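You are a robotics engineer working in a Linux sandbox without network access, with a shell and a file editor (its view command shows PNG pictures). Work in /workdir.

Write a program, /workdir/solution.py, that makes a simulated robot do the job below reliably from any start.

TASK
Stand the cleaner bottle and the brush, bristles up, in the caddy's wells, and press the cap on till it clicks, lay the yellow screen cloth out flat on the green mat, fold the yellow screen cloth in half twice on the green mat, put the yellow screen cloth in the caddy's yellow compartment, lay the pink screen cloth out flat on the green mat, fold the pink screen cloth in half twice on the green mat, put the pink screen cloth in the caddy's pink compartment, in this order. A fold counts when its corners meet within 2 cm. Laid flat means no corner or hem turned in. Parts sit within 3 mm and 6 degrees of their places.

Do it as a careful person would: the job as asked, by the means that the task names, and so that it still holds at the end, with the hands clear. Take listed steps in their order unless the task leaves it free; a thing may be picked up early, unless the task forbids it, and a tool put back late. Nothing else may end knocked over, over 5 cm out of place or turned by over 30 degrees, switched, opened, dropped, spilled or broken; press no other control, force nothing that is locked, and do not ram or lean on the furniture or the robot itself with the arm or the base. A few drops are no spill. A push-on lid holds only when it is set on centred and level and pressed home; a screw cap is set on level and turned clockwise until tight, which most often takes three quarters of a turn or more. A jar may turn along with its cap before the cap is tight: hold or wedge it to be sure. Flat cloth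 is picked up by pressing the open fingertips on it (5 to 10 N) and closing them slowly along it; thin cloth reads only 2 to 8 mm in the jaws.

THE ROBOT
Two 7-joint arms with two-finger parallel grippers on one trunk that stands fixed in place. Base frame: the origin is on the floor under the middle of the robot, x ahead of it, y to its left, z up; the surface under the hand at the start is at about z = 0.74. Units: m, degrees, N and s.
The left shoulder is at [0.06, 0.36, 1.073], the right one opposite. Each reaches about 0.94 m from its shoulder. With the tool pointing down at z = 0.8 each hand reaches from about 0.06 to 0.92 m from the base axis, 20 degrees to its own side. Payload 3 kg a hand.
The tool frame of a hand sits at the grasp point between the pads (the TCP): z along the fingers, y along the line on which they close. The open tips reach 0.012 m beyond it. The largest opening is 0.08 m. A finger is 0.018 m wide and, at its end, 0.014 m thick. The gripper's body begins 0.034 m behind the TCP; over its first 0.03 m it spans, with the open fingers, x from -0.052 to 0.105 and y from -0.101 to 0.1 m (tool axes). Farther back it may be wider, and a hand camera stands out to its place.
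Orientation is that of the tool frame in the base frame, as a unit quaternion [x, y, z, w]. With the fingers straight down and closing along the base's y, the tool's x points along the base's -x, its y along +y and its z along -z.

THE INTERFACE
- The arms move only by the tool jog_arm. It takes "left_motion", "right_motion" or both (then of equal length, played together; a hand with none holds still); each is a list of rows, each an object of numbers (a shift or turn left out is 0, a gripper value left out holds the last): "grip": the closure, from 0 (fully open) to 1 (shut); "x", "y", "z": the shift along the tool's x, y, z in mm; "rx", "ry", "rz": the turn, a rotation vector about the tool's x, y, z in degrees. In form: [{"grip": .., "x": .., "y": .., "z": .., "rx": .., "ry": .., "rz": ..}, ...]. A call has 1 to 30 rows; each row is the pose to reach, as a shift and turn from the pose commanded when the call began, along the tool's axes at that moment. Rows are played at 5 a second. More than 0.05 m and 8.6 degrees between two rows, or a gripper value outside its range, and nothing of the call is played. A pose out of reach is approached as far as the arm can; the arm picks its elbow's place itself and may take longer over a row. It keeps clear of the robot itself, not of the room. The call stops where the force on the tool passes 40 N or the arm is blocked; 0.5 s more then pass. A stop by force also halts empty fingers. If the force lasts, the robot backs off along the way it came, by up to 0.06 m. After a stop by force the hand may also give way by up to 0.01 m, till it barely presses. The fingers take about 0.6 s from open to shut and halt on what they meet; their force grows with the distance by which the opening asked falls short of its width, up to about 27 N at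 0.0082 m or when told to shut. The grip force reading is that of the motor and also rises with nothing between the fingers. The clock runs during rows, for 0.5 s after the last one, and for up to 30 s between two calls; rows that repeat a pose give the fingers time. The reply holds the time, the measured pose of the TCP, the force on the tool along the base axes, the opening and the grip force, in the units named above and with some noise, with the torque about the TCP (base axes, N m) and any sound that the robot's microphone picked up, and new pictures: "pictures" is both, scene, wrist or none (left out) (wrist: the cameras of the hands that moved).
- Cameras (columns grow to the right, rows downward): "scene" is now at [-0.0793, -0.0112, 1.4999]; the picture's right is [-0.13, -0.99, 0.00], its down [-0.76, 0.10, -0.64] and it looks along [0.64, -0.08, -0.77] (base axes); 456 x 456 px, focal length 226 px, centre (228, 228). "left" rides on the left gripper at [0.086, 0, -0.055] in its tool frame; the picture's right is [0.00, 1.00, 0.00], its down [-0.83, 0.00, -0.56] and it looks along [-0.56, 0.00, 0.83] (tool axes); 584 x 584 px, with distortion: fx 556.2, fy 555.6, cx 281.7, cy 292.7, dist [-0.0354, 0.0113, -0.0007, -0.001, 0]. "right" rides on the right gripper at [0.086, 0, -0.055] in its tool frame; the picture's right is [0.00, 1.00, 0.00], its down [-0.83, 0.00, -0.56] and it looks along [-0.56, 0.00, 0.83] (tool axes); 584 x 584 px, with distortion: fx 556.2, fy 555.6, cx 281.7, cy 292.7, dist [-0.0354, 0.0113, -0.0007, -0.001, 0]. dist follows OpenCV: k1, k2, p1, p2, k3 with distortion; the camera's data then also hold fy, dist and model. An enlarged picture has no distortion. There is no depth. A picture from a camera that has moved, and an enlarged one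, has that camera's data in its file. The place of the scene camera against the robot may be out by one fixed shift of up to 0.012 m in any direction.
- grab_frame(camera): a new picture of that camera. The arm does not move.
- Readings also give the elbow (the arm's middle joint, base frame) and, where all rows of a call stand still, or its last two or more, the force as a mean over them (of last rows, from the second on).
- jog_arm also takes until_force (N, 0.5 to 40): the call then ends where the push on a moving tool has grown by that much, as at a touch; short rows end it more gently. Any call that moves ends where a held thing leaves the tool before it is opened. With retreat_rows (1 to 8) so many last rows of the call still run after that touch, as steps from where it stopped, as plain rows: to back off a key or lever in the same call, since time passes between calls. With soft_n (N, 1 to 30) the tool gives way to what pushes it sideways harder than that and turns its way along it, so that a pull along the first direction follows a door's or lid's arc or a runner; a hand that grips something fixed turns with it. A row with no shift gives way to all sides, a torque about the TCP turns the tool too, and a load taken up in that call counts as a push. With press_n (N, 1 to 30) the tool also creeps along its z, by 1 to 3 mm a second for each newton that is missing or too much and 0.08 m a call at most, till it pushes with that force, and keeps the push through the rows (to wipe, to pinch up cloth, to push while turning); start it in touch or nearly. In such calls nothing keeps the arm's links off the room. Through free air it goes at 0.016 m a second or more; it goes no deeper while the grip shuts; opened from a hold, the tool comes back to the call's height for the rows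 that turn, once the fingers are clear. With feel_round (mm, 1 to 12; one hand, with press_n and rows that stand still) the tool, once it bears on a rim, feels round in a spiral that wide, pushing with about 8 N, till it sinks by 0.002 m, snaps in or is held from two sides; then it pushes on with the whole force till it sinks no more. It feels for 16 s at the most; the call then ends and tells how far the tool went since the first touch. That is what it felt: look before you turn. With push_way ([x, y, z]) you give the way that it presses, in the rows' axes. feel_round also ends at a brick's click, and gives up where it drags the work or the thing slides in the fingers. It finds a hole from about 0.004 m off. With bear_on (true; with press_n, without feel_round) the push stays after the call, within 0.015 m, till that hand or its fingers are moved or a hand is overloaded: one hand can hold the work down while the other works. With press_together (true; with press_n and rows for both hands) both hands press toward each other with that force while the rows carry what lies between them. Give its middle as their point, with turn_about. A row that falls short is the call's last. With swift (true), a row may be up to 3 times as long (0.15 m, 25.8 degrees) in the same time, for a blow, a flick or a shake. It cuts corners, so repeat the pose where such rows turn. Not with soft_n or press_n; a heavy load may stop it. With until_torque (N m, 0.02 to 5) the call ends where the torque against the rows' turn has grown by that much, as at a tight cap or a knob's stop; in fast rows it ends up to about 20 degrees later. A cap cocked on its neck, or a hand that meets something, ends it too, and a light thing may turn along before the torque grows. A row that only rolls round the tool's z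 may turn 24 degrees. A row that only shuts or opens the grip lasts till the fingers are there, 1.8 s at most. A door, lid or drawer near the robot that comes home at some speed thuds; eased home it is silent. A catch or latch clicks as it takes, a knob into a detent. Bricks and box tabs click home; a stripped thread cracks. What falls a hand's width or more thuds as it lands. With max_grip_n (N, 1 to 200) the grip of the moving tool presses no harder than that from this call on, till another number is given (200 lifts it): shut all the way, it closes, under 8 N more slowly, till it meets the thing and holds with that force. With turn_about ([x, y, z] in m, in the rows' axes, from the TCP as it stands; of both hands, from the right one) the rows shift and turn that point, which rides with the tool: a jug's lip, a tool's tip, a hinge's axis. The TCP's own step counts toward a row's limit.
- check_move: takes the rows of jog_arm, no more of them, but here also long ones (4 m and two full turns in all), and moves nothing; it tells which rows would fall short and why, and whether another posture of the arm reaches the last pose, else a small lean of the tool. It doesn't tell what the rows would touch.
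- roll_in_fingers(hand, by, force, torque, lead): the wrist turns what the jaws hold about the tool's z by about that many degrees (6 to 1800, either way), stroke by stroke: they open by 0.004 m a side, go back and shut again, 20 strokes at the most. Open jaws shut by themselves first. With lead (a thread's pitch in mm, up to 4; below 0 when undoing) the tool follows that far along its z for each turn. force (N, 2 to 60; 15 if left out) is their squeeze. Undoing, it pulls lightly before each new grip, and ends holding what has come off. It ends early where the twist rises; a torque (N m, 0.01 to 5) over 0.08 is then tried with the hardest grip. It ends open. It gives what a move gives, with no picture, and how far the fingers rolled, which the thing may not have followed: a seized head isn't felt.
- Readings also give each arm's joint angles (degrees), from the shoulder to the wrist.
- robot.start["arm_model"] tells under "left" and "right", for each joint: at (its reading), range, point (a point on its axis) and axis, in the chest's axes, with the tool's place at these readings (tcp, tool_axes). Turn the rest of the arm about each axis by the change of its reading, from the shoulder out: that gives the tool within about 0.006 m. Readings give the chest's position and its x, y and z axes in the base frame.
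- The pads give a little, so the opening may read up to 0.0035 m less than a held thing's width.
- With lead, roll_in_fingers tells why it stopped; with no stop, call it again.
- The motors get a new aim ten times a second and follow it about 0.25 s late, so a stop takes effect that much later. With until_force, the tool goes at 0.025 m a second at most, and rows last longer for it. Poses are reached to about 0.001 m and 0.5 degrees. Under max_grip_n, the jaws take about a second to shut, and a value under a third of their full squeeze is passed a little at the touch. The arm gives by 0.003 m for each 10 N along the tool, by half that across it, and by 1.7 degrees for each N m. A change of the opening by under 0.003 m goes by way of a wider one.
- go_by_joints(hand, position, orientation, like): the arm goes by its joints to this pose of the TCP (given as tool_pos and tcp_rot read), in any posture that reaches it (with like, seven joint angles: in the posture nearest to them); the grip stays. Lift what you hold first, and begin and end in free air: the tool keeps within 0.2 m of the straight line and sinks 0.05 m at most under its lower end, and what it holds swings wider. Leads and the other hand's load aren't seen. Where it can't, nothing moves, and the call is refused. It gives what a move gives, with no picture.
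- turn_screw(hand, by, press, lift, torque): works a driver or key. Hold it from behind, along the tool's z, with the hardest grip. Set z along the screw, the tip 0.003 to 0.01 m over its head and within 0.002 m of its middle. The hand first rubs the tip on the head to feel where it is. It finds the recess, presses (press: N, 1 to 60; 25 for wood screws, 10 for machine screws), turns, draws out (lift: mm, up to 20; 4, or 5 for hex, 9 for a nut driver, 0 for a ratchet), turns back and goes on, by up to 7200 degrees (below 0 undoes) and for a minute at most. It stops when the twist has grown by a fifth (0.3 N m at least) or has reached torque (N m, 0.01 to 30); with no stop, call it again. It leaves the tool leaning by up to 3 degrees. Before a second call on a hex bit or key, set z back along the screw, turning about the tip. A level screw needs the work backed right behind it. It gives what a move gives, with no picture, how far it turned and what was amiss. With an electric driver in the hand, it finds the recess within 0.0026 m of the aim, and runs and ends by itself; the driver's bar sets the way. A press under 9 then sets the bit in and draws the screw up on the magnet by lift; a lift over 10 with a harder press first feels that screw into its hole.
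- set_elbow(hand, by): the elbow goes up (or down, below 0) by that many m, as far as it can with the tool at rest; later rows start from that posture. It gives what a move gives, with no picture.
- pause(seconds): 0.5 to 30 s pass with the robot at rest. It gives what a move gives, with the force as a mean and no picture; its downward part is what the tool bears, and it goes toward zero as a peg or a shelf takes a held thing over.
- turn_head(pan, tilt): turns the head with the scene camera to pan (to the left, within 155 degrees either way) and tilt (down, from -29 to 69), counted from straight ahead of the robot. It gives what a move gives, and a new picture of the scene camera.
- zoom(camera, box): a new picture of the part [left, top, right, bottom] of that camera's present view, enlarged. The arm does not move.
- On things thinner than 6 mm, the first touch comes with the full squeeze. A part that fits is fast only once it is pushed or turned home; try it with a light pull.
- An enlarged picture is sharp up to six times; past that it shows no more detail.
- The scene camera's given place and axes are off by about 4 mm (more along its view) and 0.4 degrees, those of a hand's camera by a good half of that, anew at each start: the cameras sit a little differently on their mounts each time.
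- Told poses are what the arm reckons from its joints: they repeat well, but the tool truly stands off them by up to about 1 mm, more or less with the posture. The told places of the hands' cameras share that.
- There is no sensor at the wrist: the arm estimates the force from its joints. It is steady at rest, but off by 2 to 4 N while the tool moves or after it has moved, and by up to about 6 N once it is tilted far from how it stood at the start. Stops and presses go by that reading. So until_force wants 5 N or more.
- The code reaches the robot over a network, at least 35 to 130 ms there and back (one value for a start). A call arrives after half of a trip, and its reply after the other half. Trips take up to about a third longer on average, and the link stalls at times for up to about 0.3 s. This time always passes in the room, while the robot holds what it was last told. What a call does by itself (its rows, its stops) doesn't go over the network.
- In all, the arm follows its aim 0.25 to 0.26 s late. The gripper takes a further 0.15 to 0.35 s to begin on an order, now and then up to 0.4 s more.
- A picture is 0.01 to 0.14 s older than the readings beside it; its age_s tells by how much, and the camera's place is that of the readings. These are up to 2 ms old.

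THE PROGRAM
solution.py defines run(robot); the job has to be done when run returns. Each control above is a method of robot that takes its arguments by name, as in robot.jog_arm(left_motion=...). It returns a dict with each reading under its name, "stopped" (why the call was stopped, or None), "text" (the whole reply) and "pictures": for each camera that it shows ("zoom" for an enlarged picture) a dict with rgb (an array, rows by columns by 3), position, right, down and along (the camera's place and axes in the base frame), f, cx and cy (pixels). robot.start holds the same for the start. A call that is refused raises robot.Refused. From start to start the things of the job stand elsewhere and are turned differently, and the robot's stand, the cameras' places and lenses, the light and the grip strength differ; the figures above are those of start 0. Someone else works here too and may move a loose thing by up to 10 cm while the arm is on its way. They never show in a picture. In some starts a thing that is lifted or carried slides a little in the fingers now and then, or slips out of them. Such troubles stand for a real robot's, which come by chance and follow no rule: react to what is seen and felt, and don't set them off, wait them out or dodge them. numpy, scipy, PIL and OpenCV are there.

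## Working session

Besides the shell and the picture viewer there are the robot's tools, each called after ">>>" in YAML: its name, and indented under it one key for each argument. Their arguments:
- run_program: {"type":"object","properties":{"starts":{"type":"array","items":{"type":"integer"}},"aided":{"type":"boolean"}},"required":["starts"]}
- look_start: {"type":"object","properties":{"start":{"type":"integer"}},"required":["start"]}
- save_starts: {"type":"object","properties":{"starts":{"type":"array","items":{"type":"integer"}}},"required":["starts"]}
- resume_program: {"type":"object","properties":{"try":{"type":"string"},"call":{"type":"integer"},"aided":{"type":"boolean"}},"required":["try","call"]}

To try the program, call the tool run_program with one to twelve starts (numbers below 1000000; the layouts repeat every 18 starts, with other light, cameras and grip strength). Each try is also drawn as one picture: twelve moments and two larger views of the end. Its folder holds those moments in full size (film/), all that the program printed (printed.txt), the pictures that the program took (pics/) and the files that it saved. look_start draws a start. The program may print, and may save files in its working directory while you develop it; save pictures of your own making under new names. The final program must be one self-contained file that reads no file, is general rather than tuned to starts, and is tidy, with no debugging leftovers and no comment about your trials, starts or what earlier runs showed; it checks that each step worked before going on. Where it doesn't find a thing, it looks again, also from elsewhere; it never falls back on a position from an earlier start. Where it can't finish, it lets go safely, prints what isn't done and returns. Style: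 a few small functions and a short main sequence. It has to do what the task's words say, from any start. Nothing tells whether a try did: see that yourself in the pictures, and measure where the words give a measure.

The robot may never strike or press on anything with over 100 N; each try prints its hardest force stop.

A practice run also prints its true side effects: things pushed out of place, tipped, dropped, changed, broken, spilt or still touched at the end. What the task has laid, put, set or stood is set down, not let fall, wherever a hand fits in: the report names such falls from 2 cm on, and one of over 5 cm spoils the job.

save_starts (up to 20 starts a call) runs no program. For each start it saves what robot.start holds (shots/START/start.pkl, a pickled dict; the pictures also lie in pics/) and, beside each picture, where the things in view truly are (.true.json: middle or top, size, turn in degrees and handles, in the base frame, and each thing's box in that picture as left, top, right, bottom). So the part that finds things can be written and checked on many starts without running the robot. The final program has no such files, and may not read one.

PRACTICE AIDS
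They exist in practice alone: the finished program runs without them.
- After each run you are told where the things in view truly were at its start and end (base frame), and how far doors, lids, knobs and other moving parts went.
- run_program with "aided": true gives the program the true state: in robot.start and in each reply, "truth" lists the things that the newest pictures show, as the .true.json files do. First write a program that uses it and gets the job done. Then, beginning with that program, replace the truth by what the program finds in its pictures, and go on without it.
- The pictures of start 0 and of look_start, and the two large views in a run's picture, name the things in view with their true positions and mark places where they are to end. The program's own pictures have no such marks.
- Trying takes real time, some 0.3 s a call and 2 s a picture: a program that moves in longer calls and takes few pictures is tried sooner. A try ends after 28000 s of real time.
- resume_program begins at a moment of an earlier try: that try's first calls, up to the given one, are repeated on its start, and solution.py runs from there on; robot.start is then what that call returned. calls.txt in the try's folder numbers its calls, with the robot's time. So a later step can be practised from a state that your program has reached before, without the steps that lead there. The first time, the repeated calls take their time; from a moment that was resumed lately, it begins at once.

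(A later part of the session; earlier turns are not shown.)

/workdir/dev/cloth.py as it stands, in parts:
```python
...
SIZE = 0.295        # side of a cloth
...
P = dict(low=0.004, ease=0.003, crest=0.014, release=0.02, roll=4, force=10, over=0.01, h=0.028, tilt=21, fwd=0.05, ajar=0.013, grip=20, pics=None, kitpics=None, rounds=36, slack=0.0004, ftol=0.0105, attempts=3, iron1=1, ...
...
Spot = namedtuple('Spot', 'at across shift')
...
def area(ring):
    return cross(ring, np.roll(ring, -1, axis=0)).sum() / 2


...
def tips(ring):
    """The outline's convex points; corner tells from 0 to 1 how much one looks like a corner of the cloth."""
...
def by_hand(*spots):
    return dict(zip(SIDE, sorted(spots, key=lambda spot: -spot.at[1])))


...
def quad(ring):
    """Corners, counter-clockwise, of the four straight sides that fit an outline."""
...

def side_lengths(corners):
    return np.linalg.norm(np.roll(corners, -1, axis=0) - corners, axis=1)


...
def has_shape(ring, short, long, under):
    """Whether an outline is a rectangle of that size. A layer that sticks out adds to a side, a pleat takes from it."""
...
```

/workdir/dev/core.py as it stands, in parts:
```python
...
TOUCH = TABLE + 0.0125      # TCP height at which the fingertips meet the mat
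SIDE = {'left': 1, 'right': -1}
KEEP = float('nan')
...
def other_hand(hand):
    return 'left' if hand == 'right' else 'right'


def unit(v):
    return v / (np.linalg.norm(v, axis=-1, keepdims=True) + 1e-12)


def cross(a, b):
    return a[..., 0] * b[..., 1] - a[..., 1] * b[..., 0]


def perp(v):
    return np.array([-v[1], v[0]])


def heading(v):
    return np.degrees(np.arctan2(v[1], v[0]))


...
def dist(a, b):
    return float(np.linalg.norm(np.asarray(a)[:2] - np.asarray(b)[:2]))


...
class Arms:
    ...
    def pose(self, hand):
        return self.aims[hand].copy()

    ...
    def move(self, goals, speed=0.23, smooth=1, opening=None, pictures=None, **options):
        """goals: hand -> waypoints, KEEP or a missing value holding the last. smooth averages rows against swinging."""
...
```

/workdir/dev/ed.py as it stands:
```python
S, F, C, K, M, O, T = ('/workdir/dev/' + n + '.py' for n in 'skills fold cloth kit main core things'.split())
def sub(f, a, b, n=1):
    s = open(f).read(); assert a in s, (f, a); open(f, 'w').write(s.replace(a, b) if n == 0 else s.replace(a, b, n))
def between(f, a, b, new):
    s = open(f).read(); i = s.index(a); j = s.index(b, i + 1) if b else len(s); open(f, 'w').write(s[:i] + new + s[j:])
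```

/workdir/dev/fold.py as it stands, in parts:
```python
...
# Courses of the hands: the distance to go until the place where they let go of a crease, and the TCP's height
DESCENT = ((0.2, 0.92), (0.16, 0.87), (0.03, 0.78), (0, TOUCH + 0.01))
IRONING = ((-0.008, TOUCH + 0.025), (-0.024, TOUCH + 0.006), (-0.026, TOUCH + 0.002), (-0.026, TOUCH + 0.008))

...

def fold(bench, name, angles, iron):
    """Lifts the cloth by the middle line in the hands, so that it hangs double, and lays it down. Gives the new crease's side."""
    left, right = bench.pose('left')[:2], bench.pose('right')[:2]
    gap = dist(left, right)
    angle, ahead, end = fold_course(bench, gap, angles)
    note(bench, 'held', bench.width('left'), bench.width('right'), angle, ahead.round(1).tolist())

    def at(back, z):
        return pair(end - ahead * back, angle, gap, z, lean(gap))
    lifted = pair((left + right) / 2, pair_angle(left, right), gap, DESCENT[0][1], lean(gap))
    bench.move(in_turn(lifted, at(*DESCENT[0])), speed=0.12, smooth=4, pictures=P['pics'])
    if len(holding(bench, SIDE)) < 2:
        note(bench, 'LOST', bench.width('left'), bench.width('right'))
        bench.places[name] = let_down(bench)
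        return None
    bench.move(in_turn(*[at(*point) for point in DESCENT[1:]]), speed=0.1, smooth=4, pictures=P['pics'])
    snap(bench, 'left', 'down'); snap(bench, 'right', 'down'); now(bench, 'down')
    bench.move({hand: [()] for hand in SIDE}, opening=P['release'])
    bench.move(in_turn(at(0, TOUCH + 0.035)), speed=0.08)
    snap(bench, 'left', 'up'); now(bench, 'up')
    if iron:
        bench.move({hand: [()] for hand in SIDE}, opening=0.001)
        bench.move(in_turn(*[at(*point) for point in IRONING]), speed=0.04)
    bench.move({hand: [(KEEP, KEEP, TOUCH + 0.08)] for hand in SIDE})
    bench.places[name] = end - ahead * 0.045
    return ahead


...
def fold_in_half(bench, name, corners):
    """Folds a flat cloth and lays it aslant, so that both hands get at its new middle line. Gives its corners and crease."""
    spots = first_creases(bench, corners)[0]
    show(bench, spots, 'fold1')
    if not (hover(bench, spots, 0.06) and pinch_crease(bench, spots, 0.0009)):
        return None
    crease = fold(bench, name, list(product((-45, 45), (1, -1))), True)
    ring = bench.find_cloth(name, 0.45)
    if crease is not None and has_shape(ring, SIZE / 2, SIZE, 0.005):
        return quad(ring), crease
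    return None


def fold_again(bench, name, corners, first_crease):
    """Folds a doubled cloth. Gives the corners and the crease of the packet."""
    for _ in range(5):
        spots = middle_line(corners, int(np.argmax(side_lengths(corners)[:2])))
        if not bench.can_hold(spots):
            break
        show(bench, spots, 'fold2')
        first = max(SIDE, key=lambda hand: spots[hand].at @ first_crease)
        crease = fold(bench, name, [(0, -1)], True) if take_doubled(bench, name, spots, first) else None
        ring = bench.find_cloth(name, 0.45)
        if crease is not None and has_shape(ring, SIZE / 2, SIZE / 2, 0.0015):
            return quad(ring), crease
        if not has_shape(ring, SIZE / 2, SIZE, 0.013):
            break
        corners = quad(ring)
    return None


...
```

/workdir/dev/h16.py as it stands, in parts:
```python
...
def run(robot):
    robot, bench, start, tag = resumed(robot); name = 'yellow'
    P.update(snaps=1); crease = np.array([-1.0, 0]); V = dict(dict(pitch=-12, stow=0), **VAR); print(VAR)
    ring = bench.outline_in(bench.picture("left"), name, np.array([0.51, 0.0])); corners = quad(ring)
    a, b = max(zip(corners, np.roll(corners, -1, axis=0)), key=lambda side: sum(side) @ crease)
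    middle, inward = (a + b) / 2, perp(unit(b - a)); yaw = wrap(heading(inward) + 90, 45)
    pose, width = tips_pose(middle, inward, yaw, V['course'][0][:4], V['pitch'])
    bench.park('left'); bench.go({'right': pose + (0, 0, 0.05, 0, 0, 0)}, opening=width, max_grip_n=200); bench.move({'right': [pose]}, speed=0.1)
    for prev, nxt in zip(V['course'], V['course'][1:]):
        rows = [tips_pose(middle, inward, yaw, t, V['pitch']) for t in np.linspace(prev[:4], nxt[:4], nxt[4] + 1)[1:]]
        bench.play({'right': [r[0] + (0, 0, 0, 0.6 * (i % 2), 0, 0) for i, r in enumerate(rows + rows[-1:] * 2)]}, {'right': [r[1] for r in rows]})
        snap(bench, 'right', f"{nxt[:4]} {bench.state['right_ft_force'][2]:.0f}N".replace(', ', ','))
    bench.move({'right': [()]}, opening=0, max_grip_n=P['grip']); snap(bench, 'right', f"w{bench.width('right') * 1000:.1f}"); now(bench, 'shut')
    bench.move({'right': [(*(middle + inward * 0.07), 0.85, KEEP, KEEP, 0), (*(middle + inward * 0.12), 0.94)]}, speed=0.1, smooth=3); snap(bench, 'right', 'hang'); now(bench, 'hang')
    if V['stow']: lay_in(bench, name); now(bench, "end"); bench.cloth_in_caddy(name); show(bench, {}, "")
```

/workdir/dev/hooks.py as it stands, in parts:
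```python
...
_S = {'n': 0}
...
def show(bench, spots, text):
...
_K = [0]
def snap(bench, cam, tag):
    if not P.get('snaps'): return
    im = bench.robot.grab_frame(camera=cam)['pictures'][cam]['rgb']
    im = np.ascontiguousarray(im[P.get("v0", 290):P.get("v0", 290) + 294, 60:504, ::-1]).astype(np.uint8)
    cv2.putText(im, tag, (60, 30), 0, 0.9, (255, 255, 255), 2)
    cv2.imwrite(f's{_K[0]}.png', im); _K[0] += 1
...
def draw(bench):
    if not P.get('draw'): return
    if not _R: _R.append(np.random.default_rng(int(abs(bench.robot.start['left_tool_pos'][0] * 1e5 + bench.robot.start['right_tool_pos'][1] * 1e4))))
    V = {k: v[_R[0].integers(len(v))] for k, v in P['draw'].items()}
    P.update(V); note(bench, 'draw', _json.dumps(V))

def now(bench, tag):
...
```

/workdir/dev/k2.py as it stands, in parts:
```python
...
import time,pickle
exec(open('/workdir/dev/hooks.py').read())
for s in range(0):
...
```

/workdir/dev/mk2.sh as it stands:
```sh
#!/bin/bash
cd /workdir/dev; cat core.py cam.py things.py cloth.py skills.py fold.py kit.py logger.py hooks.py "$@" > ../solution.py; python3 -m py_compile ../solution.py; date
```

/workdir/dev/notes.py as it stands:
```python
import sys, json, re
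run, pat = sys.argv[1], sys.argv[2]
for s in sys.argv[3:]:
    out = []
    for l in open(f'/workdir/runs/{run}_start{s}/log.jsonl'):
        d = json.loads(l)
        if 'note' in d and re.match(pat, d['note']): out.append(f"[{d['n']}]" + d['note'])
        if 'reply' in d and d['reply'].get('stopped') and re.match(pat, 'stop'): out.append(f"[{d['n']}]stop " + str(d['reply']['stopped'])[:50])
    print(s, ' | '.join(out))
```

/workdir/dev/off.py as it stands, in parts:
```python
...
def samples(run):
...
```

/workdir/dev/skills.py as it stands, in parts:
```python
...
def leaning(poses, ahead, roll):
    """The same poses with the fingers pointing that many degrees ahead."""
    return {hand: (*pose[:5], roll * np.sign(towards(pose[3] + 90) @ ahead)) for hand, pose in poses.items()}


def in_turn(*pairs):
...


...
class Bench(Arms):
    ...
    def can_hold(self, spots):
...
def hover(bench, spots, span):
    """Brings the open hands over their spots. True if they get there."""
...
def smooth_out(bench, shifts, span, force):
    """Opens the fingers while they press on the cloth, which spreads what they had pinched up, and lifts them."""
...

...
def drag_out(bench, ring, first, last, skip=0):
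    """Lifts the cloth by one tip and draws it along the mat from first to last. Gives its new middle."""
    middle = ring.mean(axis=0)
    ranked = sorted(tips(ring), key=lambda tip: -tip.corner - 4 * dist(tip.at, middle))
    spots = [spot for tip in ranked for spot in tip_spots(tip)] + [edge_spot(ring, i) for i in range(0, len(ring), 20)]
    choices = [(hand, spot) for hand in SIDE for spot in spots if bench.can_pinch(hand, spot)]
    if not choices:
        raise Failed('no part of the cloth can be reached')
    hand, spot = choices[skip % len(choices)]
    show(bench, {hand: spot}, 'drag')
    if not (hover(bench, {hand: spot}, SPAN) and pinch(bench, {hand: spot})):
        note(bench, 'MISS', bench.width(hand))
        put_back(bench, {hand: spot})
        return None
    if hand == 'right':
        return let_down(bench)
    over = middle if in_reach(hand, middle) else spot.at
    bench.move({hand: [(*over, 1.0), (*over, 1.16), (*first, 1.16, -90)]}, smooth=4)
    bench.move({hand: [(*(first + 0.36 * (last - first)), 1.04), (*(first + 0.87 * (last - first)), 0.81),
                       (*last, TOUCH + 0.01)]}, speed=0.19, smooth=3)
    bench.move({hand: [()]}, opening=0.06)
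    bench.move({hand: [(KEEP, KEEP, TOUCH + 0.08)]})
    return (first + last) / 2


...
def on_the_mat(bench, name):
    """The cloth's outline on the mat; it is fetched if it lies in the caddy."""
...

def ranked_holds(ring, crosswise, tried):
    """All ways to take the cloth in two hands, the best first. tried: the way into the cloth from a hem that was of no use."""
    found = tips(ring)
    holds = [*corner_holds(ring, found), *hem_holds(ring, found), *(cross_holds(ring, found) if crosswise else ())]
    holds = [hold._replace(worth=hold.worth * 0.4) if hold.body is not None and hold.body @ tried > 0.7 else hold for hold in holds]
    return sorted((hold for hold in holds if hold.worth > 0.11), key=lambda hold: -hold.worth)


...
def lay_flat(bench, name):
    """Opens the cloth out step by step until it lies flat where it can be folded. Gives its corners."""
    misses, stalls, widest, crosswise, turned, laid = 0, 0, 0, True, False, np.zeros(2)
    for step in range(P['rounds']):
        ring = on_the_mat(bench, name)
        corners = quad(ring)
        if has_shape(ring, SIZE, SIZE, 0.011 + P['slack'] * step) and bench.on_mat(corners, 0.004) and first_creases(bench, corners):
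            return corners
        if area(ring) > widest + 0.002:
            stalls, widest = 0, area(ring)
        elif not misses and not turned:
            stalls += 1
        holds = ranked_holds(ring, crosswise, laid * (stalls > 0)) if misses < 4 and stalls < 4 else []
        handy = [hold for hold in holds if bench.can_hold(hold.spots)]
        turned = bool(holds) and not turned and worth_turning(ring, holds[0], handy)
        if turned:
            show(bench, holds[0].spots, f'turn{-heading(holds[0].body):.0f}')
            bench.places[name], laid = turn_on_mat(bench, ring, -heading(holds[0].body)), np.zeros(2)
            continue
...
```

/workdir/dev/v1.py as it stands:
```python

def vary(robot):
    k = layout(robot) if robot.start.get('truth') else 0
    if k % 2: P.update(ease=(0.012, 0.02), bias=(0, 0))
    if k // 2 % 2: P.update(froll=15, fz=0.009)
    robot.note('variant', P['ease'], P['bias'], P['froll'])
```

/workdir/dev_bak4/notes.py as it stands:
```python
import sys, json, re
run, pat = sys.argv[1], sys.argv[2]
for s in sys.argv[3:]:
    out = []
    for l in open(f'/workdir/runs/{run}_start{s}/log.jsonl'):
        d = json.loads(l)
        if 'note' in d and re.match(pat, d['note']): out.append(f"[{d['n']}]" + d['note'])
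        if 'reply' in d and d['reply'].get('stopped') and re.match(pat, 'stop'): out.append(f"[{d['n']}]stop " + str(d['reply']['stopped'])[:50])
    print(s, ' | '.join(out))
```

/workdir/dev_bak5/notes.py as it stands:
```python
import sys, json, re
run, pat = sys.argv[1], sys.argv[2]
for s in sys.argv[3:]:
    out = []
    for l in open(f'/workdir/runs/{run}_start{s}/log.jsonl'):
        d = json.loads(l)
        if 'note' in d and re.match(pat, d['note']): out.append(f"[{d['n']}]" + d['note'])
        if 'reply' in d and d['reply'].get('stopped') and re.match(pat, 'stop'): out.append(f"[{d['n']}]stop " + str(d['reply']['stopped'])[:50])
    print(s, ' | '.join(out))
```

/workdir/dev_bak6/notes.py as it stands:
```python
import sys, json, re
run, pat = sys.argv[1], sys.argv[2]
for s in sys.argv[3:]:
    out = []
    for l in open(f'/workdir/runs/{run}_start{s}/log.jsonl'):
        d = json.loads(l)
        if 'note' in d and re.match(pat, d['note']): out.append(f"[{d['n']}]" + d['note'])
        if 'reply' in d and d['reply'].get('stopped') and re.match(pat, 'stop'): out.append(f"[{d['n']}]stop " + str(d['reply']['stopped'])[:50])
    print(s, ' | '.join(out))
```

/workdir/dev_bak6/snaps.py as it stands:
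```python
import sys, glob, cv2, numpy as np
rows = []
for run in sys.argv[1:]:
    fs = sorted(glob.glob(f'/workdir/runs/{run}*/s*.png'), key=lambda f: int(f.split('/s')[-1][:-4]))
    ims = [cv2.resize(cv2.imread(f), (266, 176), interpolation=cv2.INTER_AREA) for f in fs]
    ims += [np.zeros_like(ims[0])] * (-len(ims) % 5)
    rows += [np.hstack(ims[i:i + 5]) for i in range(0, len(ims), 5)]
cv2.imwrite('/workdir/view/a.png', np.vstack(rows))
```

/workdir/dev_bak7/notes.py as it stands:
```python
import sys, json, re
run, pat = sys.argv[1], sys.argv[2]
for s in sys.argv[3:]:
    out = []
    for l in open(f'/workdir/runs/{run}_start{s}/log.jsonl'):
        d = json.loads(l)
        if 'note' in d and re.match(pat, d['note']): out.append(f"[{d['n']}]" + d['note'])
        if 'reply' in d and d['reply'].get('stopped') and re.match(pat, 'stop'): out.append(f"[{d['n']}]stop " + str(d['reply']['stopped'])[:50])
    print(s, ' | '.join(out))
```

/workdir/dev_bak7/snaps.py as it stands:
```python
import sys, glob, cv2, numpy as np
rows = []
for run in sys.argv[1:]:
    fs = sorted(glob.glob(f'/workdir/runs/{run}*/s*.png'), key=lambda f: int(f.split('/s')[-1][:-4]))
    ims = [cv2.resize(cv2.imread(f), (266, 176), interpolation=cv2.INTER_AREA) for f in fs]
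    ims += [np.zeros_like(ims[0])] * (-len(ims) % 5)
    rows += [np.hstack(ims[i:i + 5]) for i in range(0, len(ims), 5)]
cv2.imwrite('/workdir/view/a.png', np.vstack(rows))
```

>>> resume_program:
  try: "runs/065_start3"
  call: 84
  aided: true

```text
start 3: the program ran to its end; ended at 210 s after 23 calls; force stops 0; side effects: kit yellow is still touched; picture: runs/067_start3/film.png
truly, at the start (base frame, m): cleaning caddy middle [0.591, -0.241, 0.758], turned -90.0 degrees; screen cleaner bottle middle [0.541, -0.241, 0.803], turned -90.0 degrees; dusting brush middle [0.641, -0.181, 0.791], turned -90.0 degrees; bottle cap middle [0.446, -0.176, 0.76], turned 90.0 degrees; yellow screen cloth middle [0.489, 0.358, 0.758], its own corners [[0.429, 0.288, 0.741], [0.477, 0.364, 0.741], [0.534, 0.458, 0.741], [0.571, 0.385, 0.753]], 21% lying open; green mat top [0.607, -0.075, 0.74], turned -90.0 degrees; caddy's yellow compartment top [0.494, -0.214, 0.744], turned -90.0 degrees; pink screen cloth middle [0.725, 0.354, 0.761], its own corners [[0.634, 0.305, 0.741], [0.67, 0.413, 0.742], [0.682, 0.453, 0.769], [0.799, 0.278, 0.767]], 27% lying open; caddy's pink compartment top [0.688, -0.214, 0.744], turned -90.0 degrees; orange t-shirt middle [0.57, -0.547, 0.793], its own corners (two of the hem, then the upper outer ends) [[0.691, -0.526, 0.795], [0.687, -0.591, 0.79], [0.6, -0.618, 0.791], [0.605, -0.475, 0.793]], the middle of its top edge [0.696, -0.547, 0.789], 28% lying open; folded orange t-shirt middle [0.58, -0.553, 0.771], turned -89.0 degrees; folded orange t-shirt middle [0.588, -0.548, 0.75], turned -91.0 degrees
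truly, at the end (base frame, m): cleaning caddy middle [0.591, -0.241, 0.758], turned -90.0 degrees; screen cleaner bottle middle [0.541, -0.241, 0.803], turned -90.0 degrees; dusting brush middle [0.645, -0.179, 0.791], turned -107.0 degrees; bottle cap middle [0.446, -0.176, 0.76], turned 90.0 degrees; yellow screen cloth middle [0.554, -0.001, 0.862], its own corners [[0.544, 0.063, 0.79], [0.547, 0.062, 0.779], [0.569, 0.072, 0.815], [0.568, 0.059, 0.79]], 9% lying open; green mat top [0.607, -0.075, 0.74], turned -90.0 degrees; caddy's yellow compartment top [0.494, -0.214, 0.744], turned -90.0 degrees; pink screen cloth middle [0.752, 0.434, 0.756], its own corners [[0.713, 0.381, 0.741], [0.729, 0.419, 0.741], [0.765, 0.501, 0.743], [0.765, 0.44, 0.798]], 17% lying open; caddy's pink compartment top [0.688, -0.214, 0.744], turned -90.0 degrees
{'course': ((-6, 20, 40, 23), (-6, 0.5, 40, 3, 5), (3, 0.5, 40, 3, 3), (6, 6, 40, 3, 3), (11, 11, 40, 3, 3), (18, 10, 40, 3, 3), (25, 8, 40, 3.5, 3), (29, 7, 40, 7, 3))}
```

```bash
cd /workdir; python3 dev/snaps.py 067; python3 dev/notes.py 067 'now|held|MISS|shape|over|packet' 3
```

```text
3 [20]now shut 15 [[4,-1,-1],[-7,5,-3],[-3,1,2],[5,-4,0]] top 0.767 [(0, 277, 79.7), (-1, 11, 3.6)] | [23]now hang 43 [[-13,-1,-3],[-10,-2,-14],[11,8,21],[11,-5,-3]] top 0.943 [(-1, 277, 79.7), (0, 188, 3.5)]
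```

View /workdir/view/a.png

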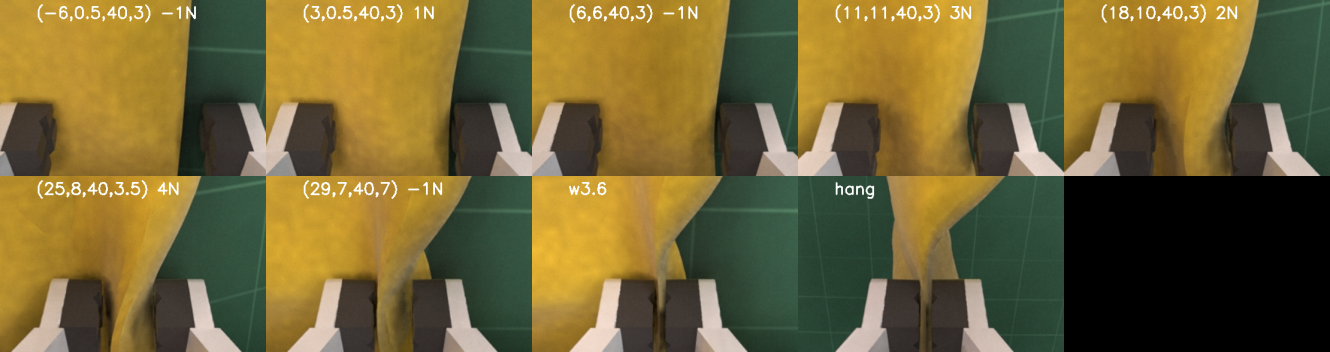

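```bash
cd /workdir; tail -32 runs/061_start3/solution.py | cut -c1-260; cat runs/061_start3/printed.txt | cut -c1-400; python3 dev/notes.py 061 'now|held|MISS|shape|over|packet' 3; sed -n 74,100p runs/061_start3/calls.txt | tr '\n' ';'
```

```text
    if not _R: _R.append(np.random.default_rng(int(abs(bench.robot.start['left_tool_pos'][0] * 1e5 + bench.robot.start['right_tool_pos'][1] * 1e4))))
    V = {k: v[_R[0].integers(len(v))] for k, v in P['draw'].items()}
    P.update(V); note(bench, 'draw', _json.dumps(V))

def now(bench, tag):
    if not P.get('snaps'): return
    bench.robot.grab_frame(camera='scene')
    t = truth(bench.robot.last_truth, _S.get('name', 'yellow') + ' screen cloth')
    if not t: return
    K = np.array(t['own_corners'])
    note(bench, 'now', tag, max(round(1000 * np.linalg.norm(K[i] - K[j])) for i, j in combinations(range(4), 2)), str(((K - K.mean(0)) * 1000).round().astype(int).tolist()).replace(' ', ''), 'top', t['top_z'],
          [(round(bench.state[h + '_ft_force'][2]), round((bench.state[h + '_tool_pos'][2] - TOUCH) * 1000), round(bench.width(h) * 1000, 1)) for h in SIDE])

KNOWN = [{'start': 3, 'tag': 0, 'key': [0.5782, 0.0276, 1.0993, 0.449, -0.2728, 1.0296, 1.44], 'errors': {'left': [0.00114, -0.00069, 0.00375, -0.00418, -0.00355, 0.00323], 'right': [0.00334, -0.00495, 0.00205, -0.00455, -0.00458, -0.00069]}, 'caddy': [0.591, 

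VAR = [(-0.1, [(0.16, 0.87), (0.045, 0.78), (0.0, TOUCH+0.013)]), ('open', 0.03, 'left'), (-0.08, [(0.0, TOUCH+0.035)], 'left'), ('open', 0.001, 'left'), (0.04, [(-0.008, TOUCH+0.025), (-0.022, TOUCH+0.006), (-0.024, TOUCH+0.003)], 'left'), (0.08, [(-0.024, TO

def run(robot):
    robot, bench, start, tag = resumed(robot); name = 'yellow'
    P.update(snaps=1); ahead = np.array([-1.0, 0])
    gap = dist(bench.pose('left'), bench.pose('right')); end = (bench.pose('left')[:2] + bench.pose('right')[:2]) / 2 + ahead * 0.2
    def at(back, z, roll=0): return leaning(pair(end - ahead * back, 0, gap, z, lean(gap)), -ahead, roll)
    for kind, course, *hands in VAR:
        hands = hands or SIDE
        if kind == 'open': bench.move({h: [()] for h in hands}, opening=course)
        else: bench.move({h: [at(*p)[h] for p in course] for h in hands}, speed=abs(kind), smooth=3)
        if isinstance(kind, str) or kind > 0: snap(bench, 'left', str(kind)); now(bench, str(kind))
    snap(bench, 'right', 'end')
    bench.move({h: [(KEEP, KEEP, TOUCH + 0.08)] for h in SIDE})
    bench.places[name] = end - ahead * 0.045
    corners = quad(bench.find_cloth(name, 0.45))
    ok = take_packet(bench, corners, ahead, 0.008); now(bench, 'hang'); print(ok)
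True
3 [4]now open 19 [[-1,0,-1],[-12,4,-1],[7,0,0],[4,-5,0]] top 0.77 [(0, 17, 30.3), (3, 13, 4.9)] | [8]now open 19 [[-1,0,0],[-12,4,0],[7,0,1],[4,-5,0]] top 0.77 [(0, 36, 0.0), (3, 13, 4.9)] | [11]now 0.04 16 [[2,-3,-1],[-8,3,-1],[1,6,0],[6,-5,0]] top 0.769 [(8, 7, 0.0), (2, 13, 4.9)] | [14]now 0.08 16 [[2,-3,-1],[-8,2,-1],[-1,7,0],[6,-6,0]] top 0.77 [(0, 35, 0.0), (2, 13, 4.9)] | [17]now open 15 [[3,-3,-1],[-7,2,-1],[0,7,0],[6,-6,0]] top 0.765 [(0, 35, 0.0), (0, 13, 19.9)] | [20]now 0.08 15 [[3,-3,-1],[-7,2,-1],[0,7,0],[6,-6,0]] top 0.763 [(1, 35, 0.0), (-1, 34, 19.9)] | [25]shape 0 yellow 0.27 [4, 9, 10, 11, 14, 15] [151, 147, 156, 157] 7 | [34]held 0.0039 | [36]now hang 79 [[-17,3,-13],[-18,1,-10],[44,-1,37],[-8,-2,-15]] top 0.936 [(0, 278, 79.7), (-3, 178, 3.8)]
74 171.8 s jog_arm;75 173.8 s jog_arm;76 173.8 s grab_frame;77 173.9 s grab_frame;78 175.3 s jog_arm;79 177.0 s jog_arm;80 177.3 s grab_frame;81 177.3 s grab_frame;82 179.5 s jog_arm;83 179.5 s grab_frame;84 179.6 s grab_frame;85 181.3 s jog_arm;86 181.3 s grab_frame;87 181.4 s grab_frame;88 182.5 s jog_arm;89 182.6 s grab_frame;90 182.6 s grab_frame;91 184.0 s jog_arm;92 184.0 s grab_frame;93 184.1 s grab_frame;94 184.1 s grab_frame;95 184.9 s jog_arm;96 186.3 s jog_arm;97 188.1 s go_by_joints;98 190.2 s jog_arm;99 192.4 s jog_arm;100 194.5 s jog_arm;
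```

```bash
cd /workdir; cat dev/kinks.py; ls runs | awk -F_ '{print $1}' | uniq -c | awk '$1>3{printf "%s(%s) ", $2, $1}'; echo; cat dev/tl.py | head -40; cat dev/mockall.sh
```

```text
"""kinks.py RUN... : last near-flat look of each cloth: per own corner (distance from the fitted square's corner, height)"""
import sys
exec(open('/workdir/dev/off.py').read())
for run in sys.argv[1:]:
    by = {}
    for tag, name, ring, K in samples(run):
        if area(ring) / SIZE ** 2 < 0.9: continue
        Q = quad(ring)
        by.setdefault((tag.split('.')[0], name), []).append(tag.split('.')[1] + ':' + ','.join(
            ('.' if np.linalg.norm(Q - k[:2], axis=1).min() < 0.007 and k[2] < 0.747 else f'{np.linalg.norm(Q - k[:2], axis=1).min() * 1000:.0f}^{(k[2] - TABLE) * 1000:.0f}') for k in K))
    for k, v in by.items(): print(run, k[0], k[1][0], ' '.join(v[:2] + v[2:][-3:]))
003(4) 005(4) 006(8) 007(6) 016(5) 021(12) 024(12) 025(12) 039(12) 047(12) 
"""tl.py RUN starts... : compact timeline of looks and acts"""
import sys, json, re
run = sys.argv[1]
for s in sys.argv[2:]:
    out = []
    for l in open(f'/workdir/runs/{run}_start{s}/log.jsonl'):
        if not l.startswith('{"note'): continue
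        t = json.loads(l)['note']
        if t.startswith('seen'):
            m = re.match(r'seen (\d+) (\w+) +(\S*) ?a(\S+) m(\d+)', t); out.append(f"{m[1]}{m[2][0]}:{m[4][1:] if m[4][0]=='0' else m[4]}/{m[5]}")
        elif t.startswith('act'): out[-1:] = [out[-1] + '>' + ' '.join(t.split()[2:])] if out else []
        elif t.startswith(('MISS', 'LOST')): out.append(t[:4] + '(' + ','.join(str(round(float(x) * 1000, 1)) for x in t.split()[1:]) + ')')
    print(s, ' '.join(out))
cd /workdir; sed 's#/tmp/mock#/tmp/mock2#g' dev/mock.py > /tmp/mock_b.py
python3 dev/mock.py 0 1 2 3 4 5 6 7 8 > /tmp/m1.txt 2>&1 & python3 /tmp/mock_b.py 9 10 11 12 13 14 15 16 17 > /tmp/m2.txt 2>&1; wait; cat /tmp/m1.txt /tmp/m2.txt | grep -v WARN | cut -c1-330
```

```bash
cd /workdir; cat dev/off.py; cat dev/folds.py; cat > /tmp/q.py <<'EOF'
exec(open('/workdir/dev/off.py').read())
def local(ring, corners, a=0.02, b=0.09):
    out = []
    for k, c in enumerate(corners):
        lines = []
        for o in (corners[k - 1], corners[(k + 1) % 4]):
            w = unit(o - c); t = (ring - c) @ w
            near = ring[(t > a) & (t < b) & (abs(cross(w, ring - c)) < 0.015)]
            lines.append((near.mean(0), np.linalg.svd(near - near.mean(0))[2][0]))
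        (p, u), (q, v) = lines
        out.append(p + u * cross(q - p, v) / cross(u, v))
    return np.array(out)
def bytips(ring, corners):
    found = [t.at for t in tips(ring) if t.corner > 0.3]
    return np.array([next((at for at in found if dist(at, c) < 0.012), c) for c in corners])
E = {}
for run in ('039', '047'):
    for tag, name, ring, K in samples(run):
        if not has_shape(ring, SIZE, SIZE, 0.016): continue
        Q = quad(ring); K = K[[np.argmin(np.linalg.norm(K[:, :2] - q, axis=1)) for q in Q]]
        ok = (K[:, 2] < 0.745) & (np.linalg.norm(K[:, :2] - Q, axis=1) < 0.012)
        for n, c in (('quad', Q), ('loc', local(ring, Q)), ('loc2', local(ring, Q, 0.015, 0.06)), ('tips', bytips(ring, Q))):
            E.setdefault(n, []).extend(np.linalg.norm(c - K[:, :2], axis=1)[ok])
for n, e in E.items(): print(n, len(e), np.round(np.percentile(e, [50, 90, 99]) * 1000, 1))
EOF
python3 /tmp/q.py
```

```text
import json, sys, glob, os
from itertools import combinations
exec(open('/workdir/dev/core.py').read()); DEBUG = True
exec(open('/workdir/dev/cam.py').read())
def load(p):
    j = json.load(open(p + '.json'))
    j = j.get('camera', j)
    pic = {k: (np.array(v) if isinstance(v, list) else v) for k, v in j.items()}
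    pic['rgb'] = np.ascontiguousarray(cv2.imread(p + '.png')[..., ::-1])
    return pic
exec(open('/workdir/dev/cloth.py').read()); exec(open('/workdir/dev/things.py').read())
def samples(run):
    for d in sorted(glob.glob(f'/workdir/runs/{run}_start*')):
        for l in open(d + '/log.jsonl'):
            j = json.loads(l)
            if j.get('note', '').startswith('seen'):
                w = j['note'].split(' ', 6); n = int(w[1])
                try: K = np.array(eval(w[6][:w[6].index(']]') + 2]))
                except Exception: continue
                yield d.split('_start')[1] + '.' + str(n), w[2], np.load(f'{d}/ring{n}.npy'), K
"""folds.py RUN starts... : the truth after each fold"""
import sys, json, re, numpy as np
from itertools import combinations
run = sys.argv[1]
for s in sys.argv[2:]:
    N = [json.loads(l) for l in open(f'/workdir/runs/{run}_start{s}/log.jsonl') if l.startswith('{"note')]
    print('==', s, [d['note'] for d in N if d['note'].startswith('variant')])
    act, extra = None, []
    for d in N:
        t = d['note']
        if t.startswith('act'): act, extra, n0 = (t.split() + [''])[2], [], d['n']
        elif t.startswith(('held', 'hang', 'laid', 'MISS', 'over')): extra.append(t.split()[0] + ' ' + ' '.join(str(round(float(x) * 1000, 1)) for x in t.split()[1:3] if x[0] == '0'))
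        elif t.startswith('shape') and act in ('fold1', 'fold2', 'stow'):
            print('  ', n0, act, '|'.join(extra), '->', t[6:])
quad 185 [ 3.8  7.7 10.3]
loc 185 [2.7 5.3 7.4]
loc2 185 [2.1 4.3 6.7]
tips 185 [1.9 4.  7.5]
```

```bash
cd /workdir; cat > /tmp/e.py <<'EOF'
exec(open('/workdir/dev/ed.py').read())
sub(C, '''def side_lengths''', '''def corners_of(ring):
    """The corners of a four-sided outline, each where the edges close by it meet."""
    found = [tip.at for tip in tips(ring) if tip.corner > 0.3]
    return np.array([next((at for at in found if dist(at, corner) < 0.012), corner) for corner in quad(ring)])


def side_lengths''')
# fold: iron by chosen hands
sub(F, 'def fold(bench, name, angles, iron):', 'def fold(bench, name, angles, ironing):')
between(F, "    bench.move({hand: [()] for hand in SIDE}, opening=P['release'])", "    bench.places[name] = end - ahead * 0.045", '''    bench.move({hand: [()] for hand in ironing}, opening=0.03)
    bench.move({hand: [at(0, TOUCH + 0.035)[hand]] for hand in ironing}, speed=0.08)
    bench.move({hand: [()] for hand in ironing}, opening=0.001)
    bench.move({hand: [at(*point)[hand] for point in IRONING] for hand in ironing}, speed=0.04)
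    bench.move({hand: [()] for hand in SIDE}, opening=0.02)
    bench.move({hand: [(KEEP, KEEP, TOUCH + 0.08)] for hand in SIDE}, speed=0.12)
''')
sub(F, "(0.03, 0.78), (0, TOUCH + 0.01))", "(0.04, 0.78), (0, TOUCH + 0.012))")
sub(F, "(-0.024, TOUCH + 0.006), (-0.026, TOUCH + 0.002), (-0.026, TOUCH + 0.008))", "(-0.022, TOUCH + 0.006), (-0.024, TOUCH + 0.003), (-0.024, TOUCH + 0.02))")
sub(F, "list(product((-45, 45), (1, -1))), True)", "list(product((-45, 45), (1, -1))), SIDE)")
sub(F, "[(0, -1)], True)", "[(0, -1)], [other_hand(first)])")
sub(F, '''        return quad(ring), crease
    return None


def fold_again''', '''        return corners_of(ring), crease
    return None


def fold_again''')
sub(F, '''            break
        corners = quad(ring)
    return None''', '''            break
        corners = corners_of(ring)
    return None''')
# drag the other end next time
sub(S, "key=lambda tip: -tip.corner - 4 * dist(tip.at, middle))", "key=lambda tip: (dist(tip.at, last) < 0.09) - tip.corner - 4 * dist(tip.at, middle))")
sub(S, '''def ranked_holds(''', '''def comb_corners(bench, corners):
    """Strokes the corners of an open cloth outward, two at a time, so that none stays turned up."""
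    side = int(abs(corners[1] - corners[0])[1] < abs(corners[2] - corners[1])[1])
    for a, b in ((corners[k], corners[(k + 1) % 4]) for k in (side, side + 2)):
        along, inward = unit(b - a), perp(unit(b - a))
        spots = by_hand(*[Spot(at + 0.065 * inward, heading(inward), -0.04 * inward) for at in (a + 0.012 * along, b - 0.012 * along)])
        if bench.can_hold(spots) and hover(bench, spots, 0.001):
            low = {hand: (*spot.at, TOUCH + 0.006, *bench.pose(hand)[3:5]) for hand, spot in spots.items()}
            bench.move(in_turn(leaning(low, -inward, 3)), speed=0.16)
            smooth_out(bench, {hand: spot.shift for hand, spot in spots.items()}, 0.08, 5)


def ranked_holds(''')
sub(S, "hold._replace(worth=hold.worth * 0.4) if", "hold._replace(worth=hold.worth * 0.4 * (area(ring) > 0.85 * SIZE ** 2)) if")
sub(S, '''    misses, stalls, widest, crosswise, turned, laid = 0, 0, 0, True, False, np.zeros(2)
    for step in range(P['rounds']):
        ring = on_the_mat(bench, name)
        corners = quad(ring)
''', '''    misses, stalls, widest, crosswise, turned, laid = 0, 0, 0, True, False, np.zeros(2)
    for step in range(P['rounds']):
        ring = on_the_mat(bench, name)
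        if has_shape(ring, SIZE, SIZE, 0.03) and not turned and not misses:
            show(bench, {}, 'comb')
            comb_corners(bench, quad(ring))
            ring = on_the_mat(bench, name)
        corners = corners_of(ring)
''')
sub(F, "'take')", "'take'); draw(bench)")
EOF
python3 /tmp/e.py; cat > dev/v0b.py <<'EOF'
def vary(robot):
    P.update(cap=1150, snaps=0)
EOF
sed -i 's/^def now(bench, tag):\n    if not P.get(.snaps.)/&/' dev/hooks.py; python3 - <<'EOF'
exec(open('/workdir/dev/ed.py').read())
H='/workdir/dev/hooks.py'
sub(H, "def now(bench, tag):\n    if not P.get('snaps'): return", "def now(bench, tag):\n    if not P.get('snaps') or tag in P.get('skip', ()): return")
sub(H, "def snap(bench, cam, tag):\n    if not P.get('snaps'): return", "def snap(bench, cam, tag):\n    if not P.get('snaps') or tag in P.get('skip', ()): return")
sub(H, "    cv2.putText(im, tag, (60, 30)", "    cv2.putText(im, f'{_S[\"n\"] - 1}:' + tag, (40, 30)")
open('/workdir/dev/v0b.py','w').write('''
def vary(robot):
    P.update(cap=1100, snaps=1, skip=('down', 'up'))
''')
EOF
dev/mk2.sh main.py v0b.py; bash dev/mockall.sh 2>&1 | tail -20 | cut -c1-200
```

```text
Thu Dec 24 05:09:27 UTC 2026
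Stopped: time cap. Not done: folding the yellow cloth and putting it away; folding the pink cloth and putting it away
8 calls 522 time 1103 {}
Stopped: the brush is not to be seen standing. Not done: standing the brush in its well; pressing the cap on; folding the yellow cloth and putting it away; folding the pink cloth and putting it away
9 calls 28 time 55 {}
Stopped: time cap. Not done: folding the yellow cloth and putting it away; folding the pink cloth and putting it away
10 calls 540 time 1103 {('spread', 'right'): (0.715, [0.71, 0.03, 1.1])}
Stopped: time cap. Not done: folding the yellow cloth and putting it away; folding the pink cloth and putting it away
11 calls 536 time 1103 {}
Stopped: time cap. Not done: folding the yellow cloth and putting it away; folding the pink cloth and putting it away
12 calls 536 time 1103 {('spread', 'right'): (0.734, [0.74, 0.02, 1.1])}
Stopped: time cap. Not done: folding the yellow cloth and putting it away; folding the pink cloth and putting it away
13 calls 539 time 1102 {}
Stopped: time cap. Not done: folding the yellow cloth and putting it away; folding the pink cloth and putting it away
14 calls 532 time 1103 {}
Stopped: time cap. Not done: folding the yellow cloth and putting it away; folding the pink cloth and putting it away
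15 calls 536 time 1102 {}
Stopped: time cap. Not done: folding the yellow cloth and putting it away; folding the pink cloth and putting it away
16 calls 534 time 1102 {('spread', 'right'): (0.715, [0.74, 0.02, 1.04])}
Stopped: time cap. Not done: folding the yellow cloth and putting it away; folding the pink cloth and putting it away
17 calls 537 time 1104 {}
```

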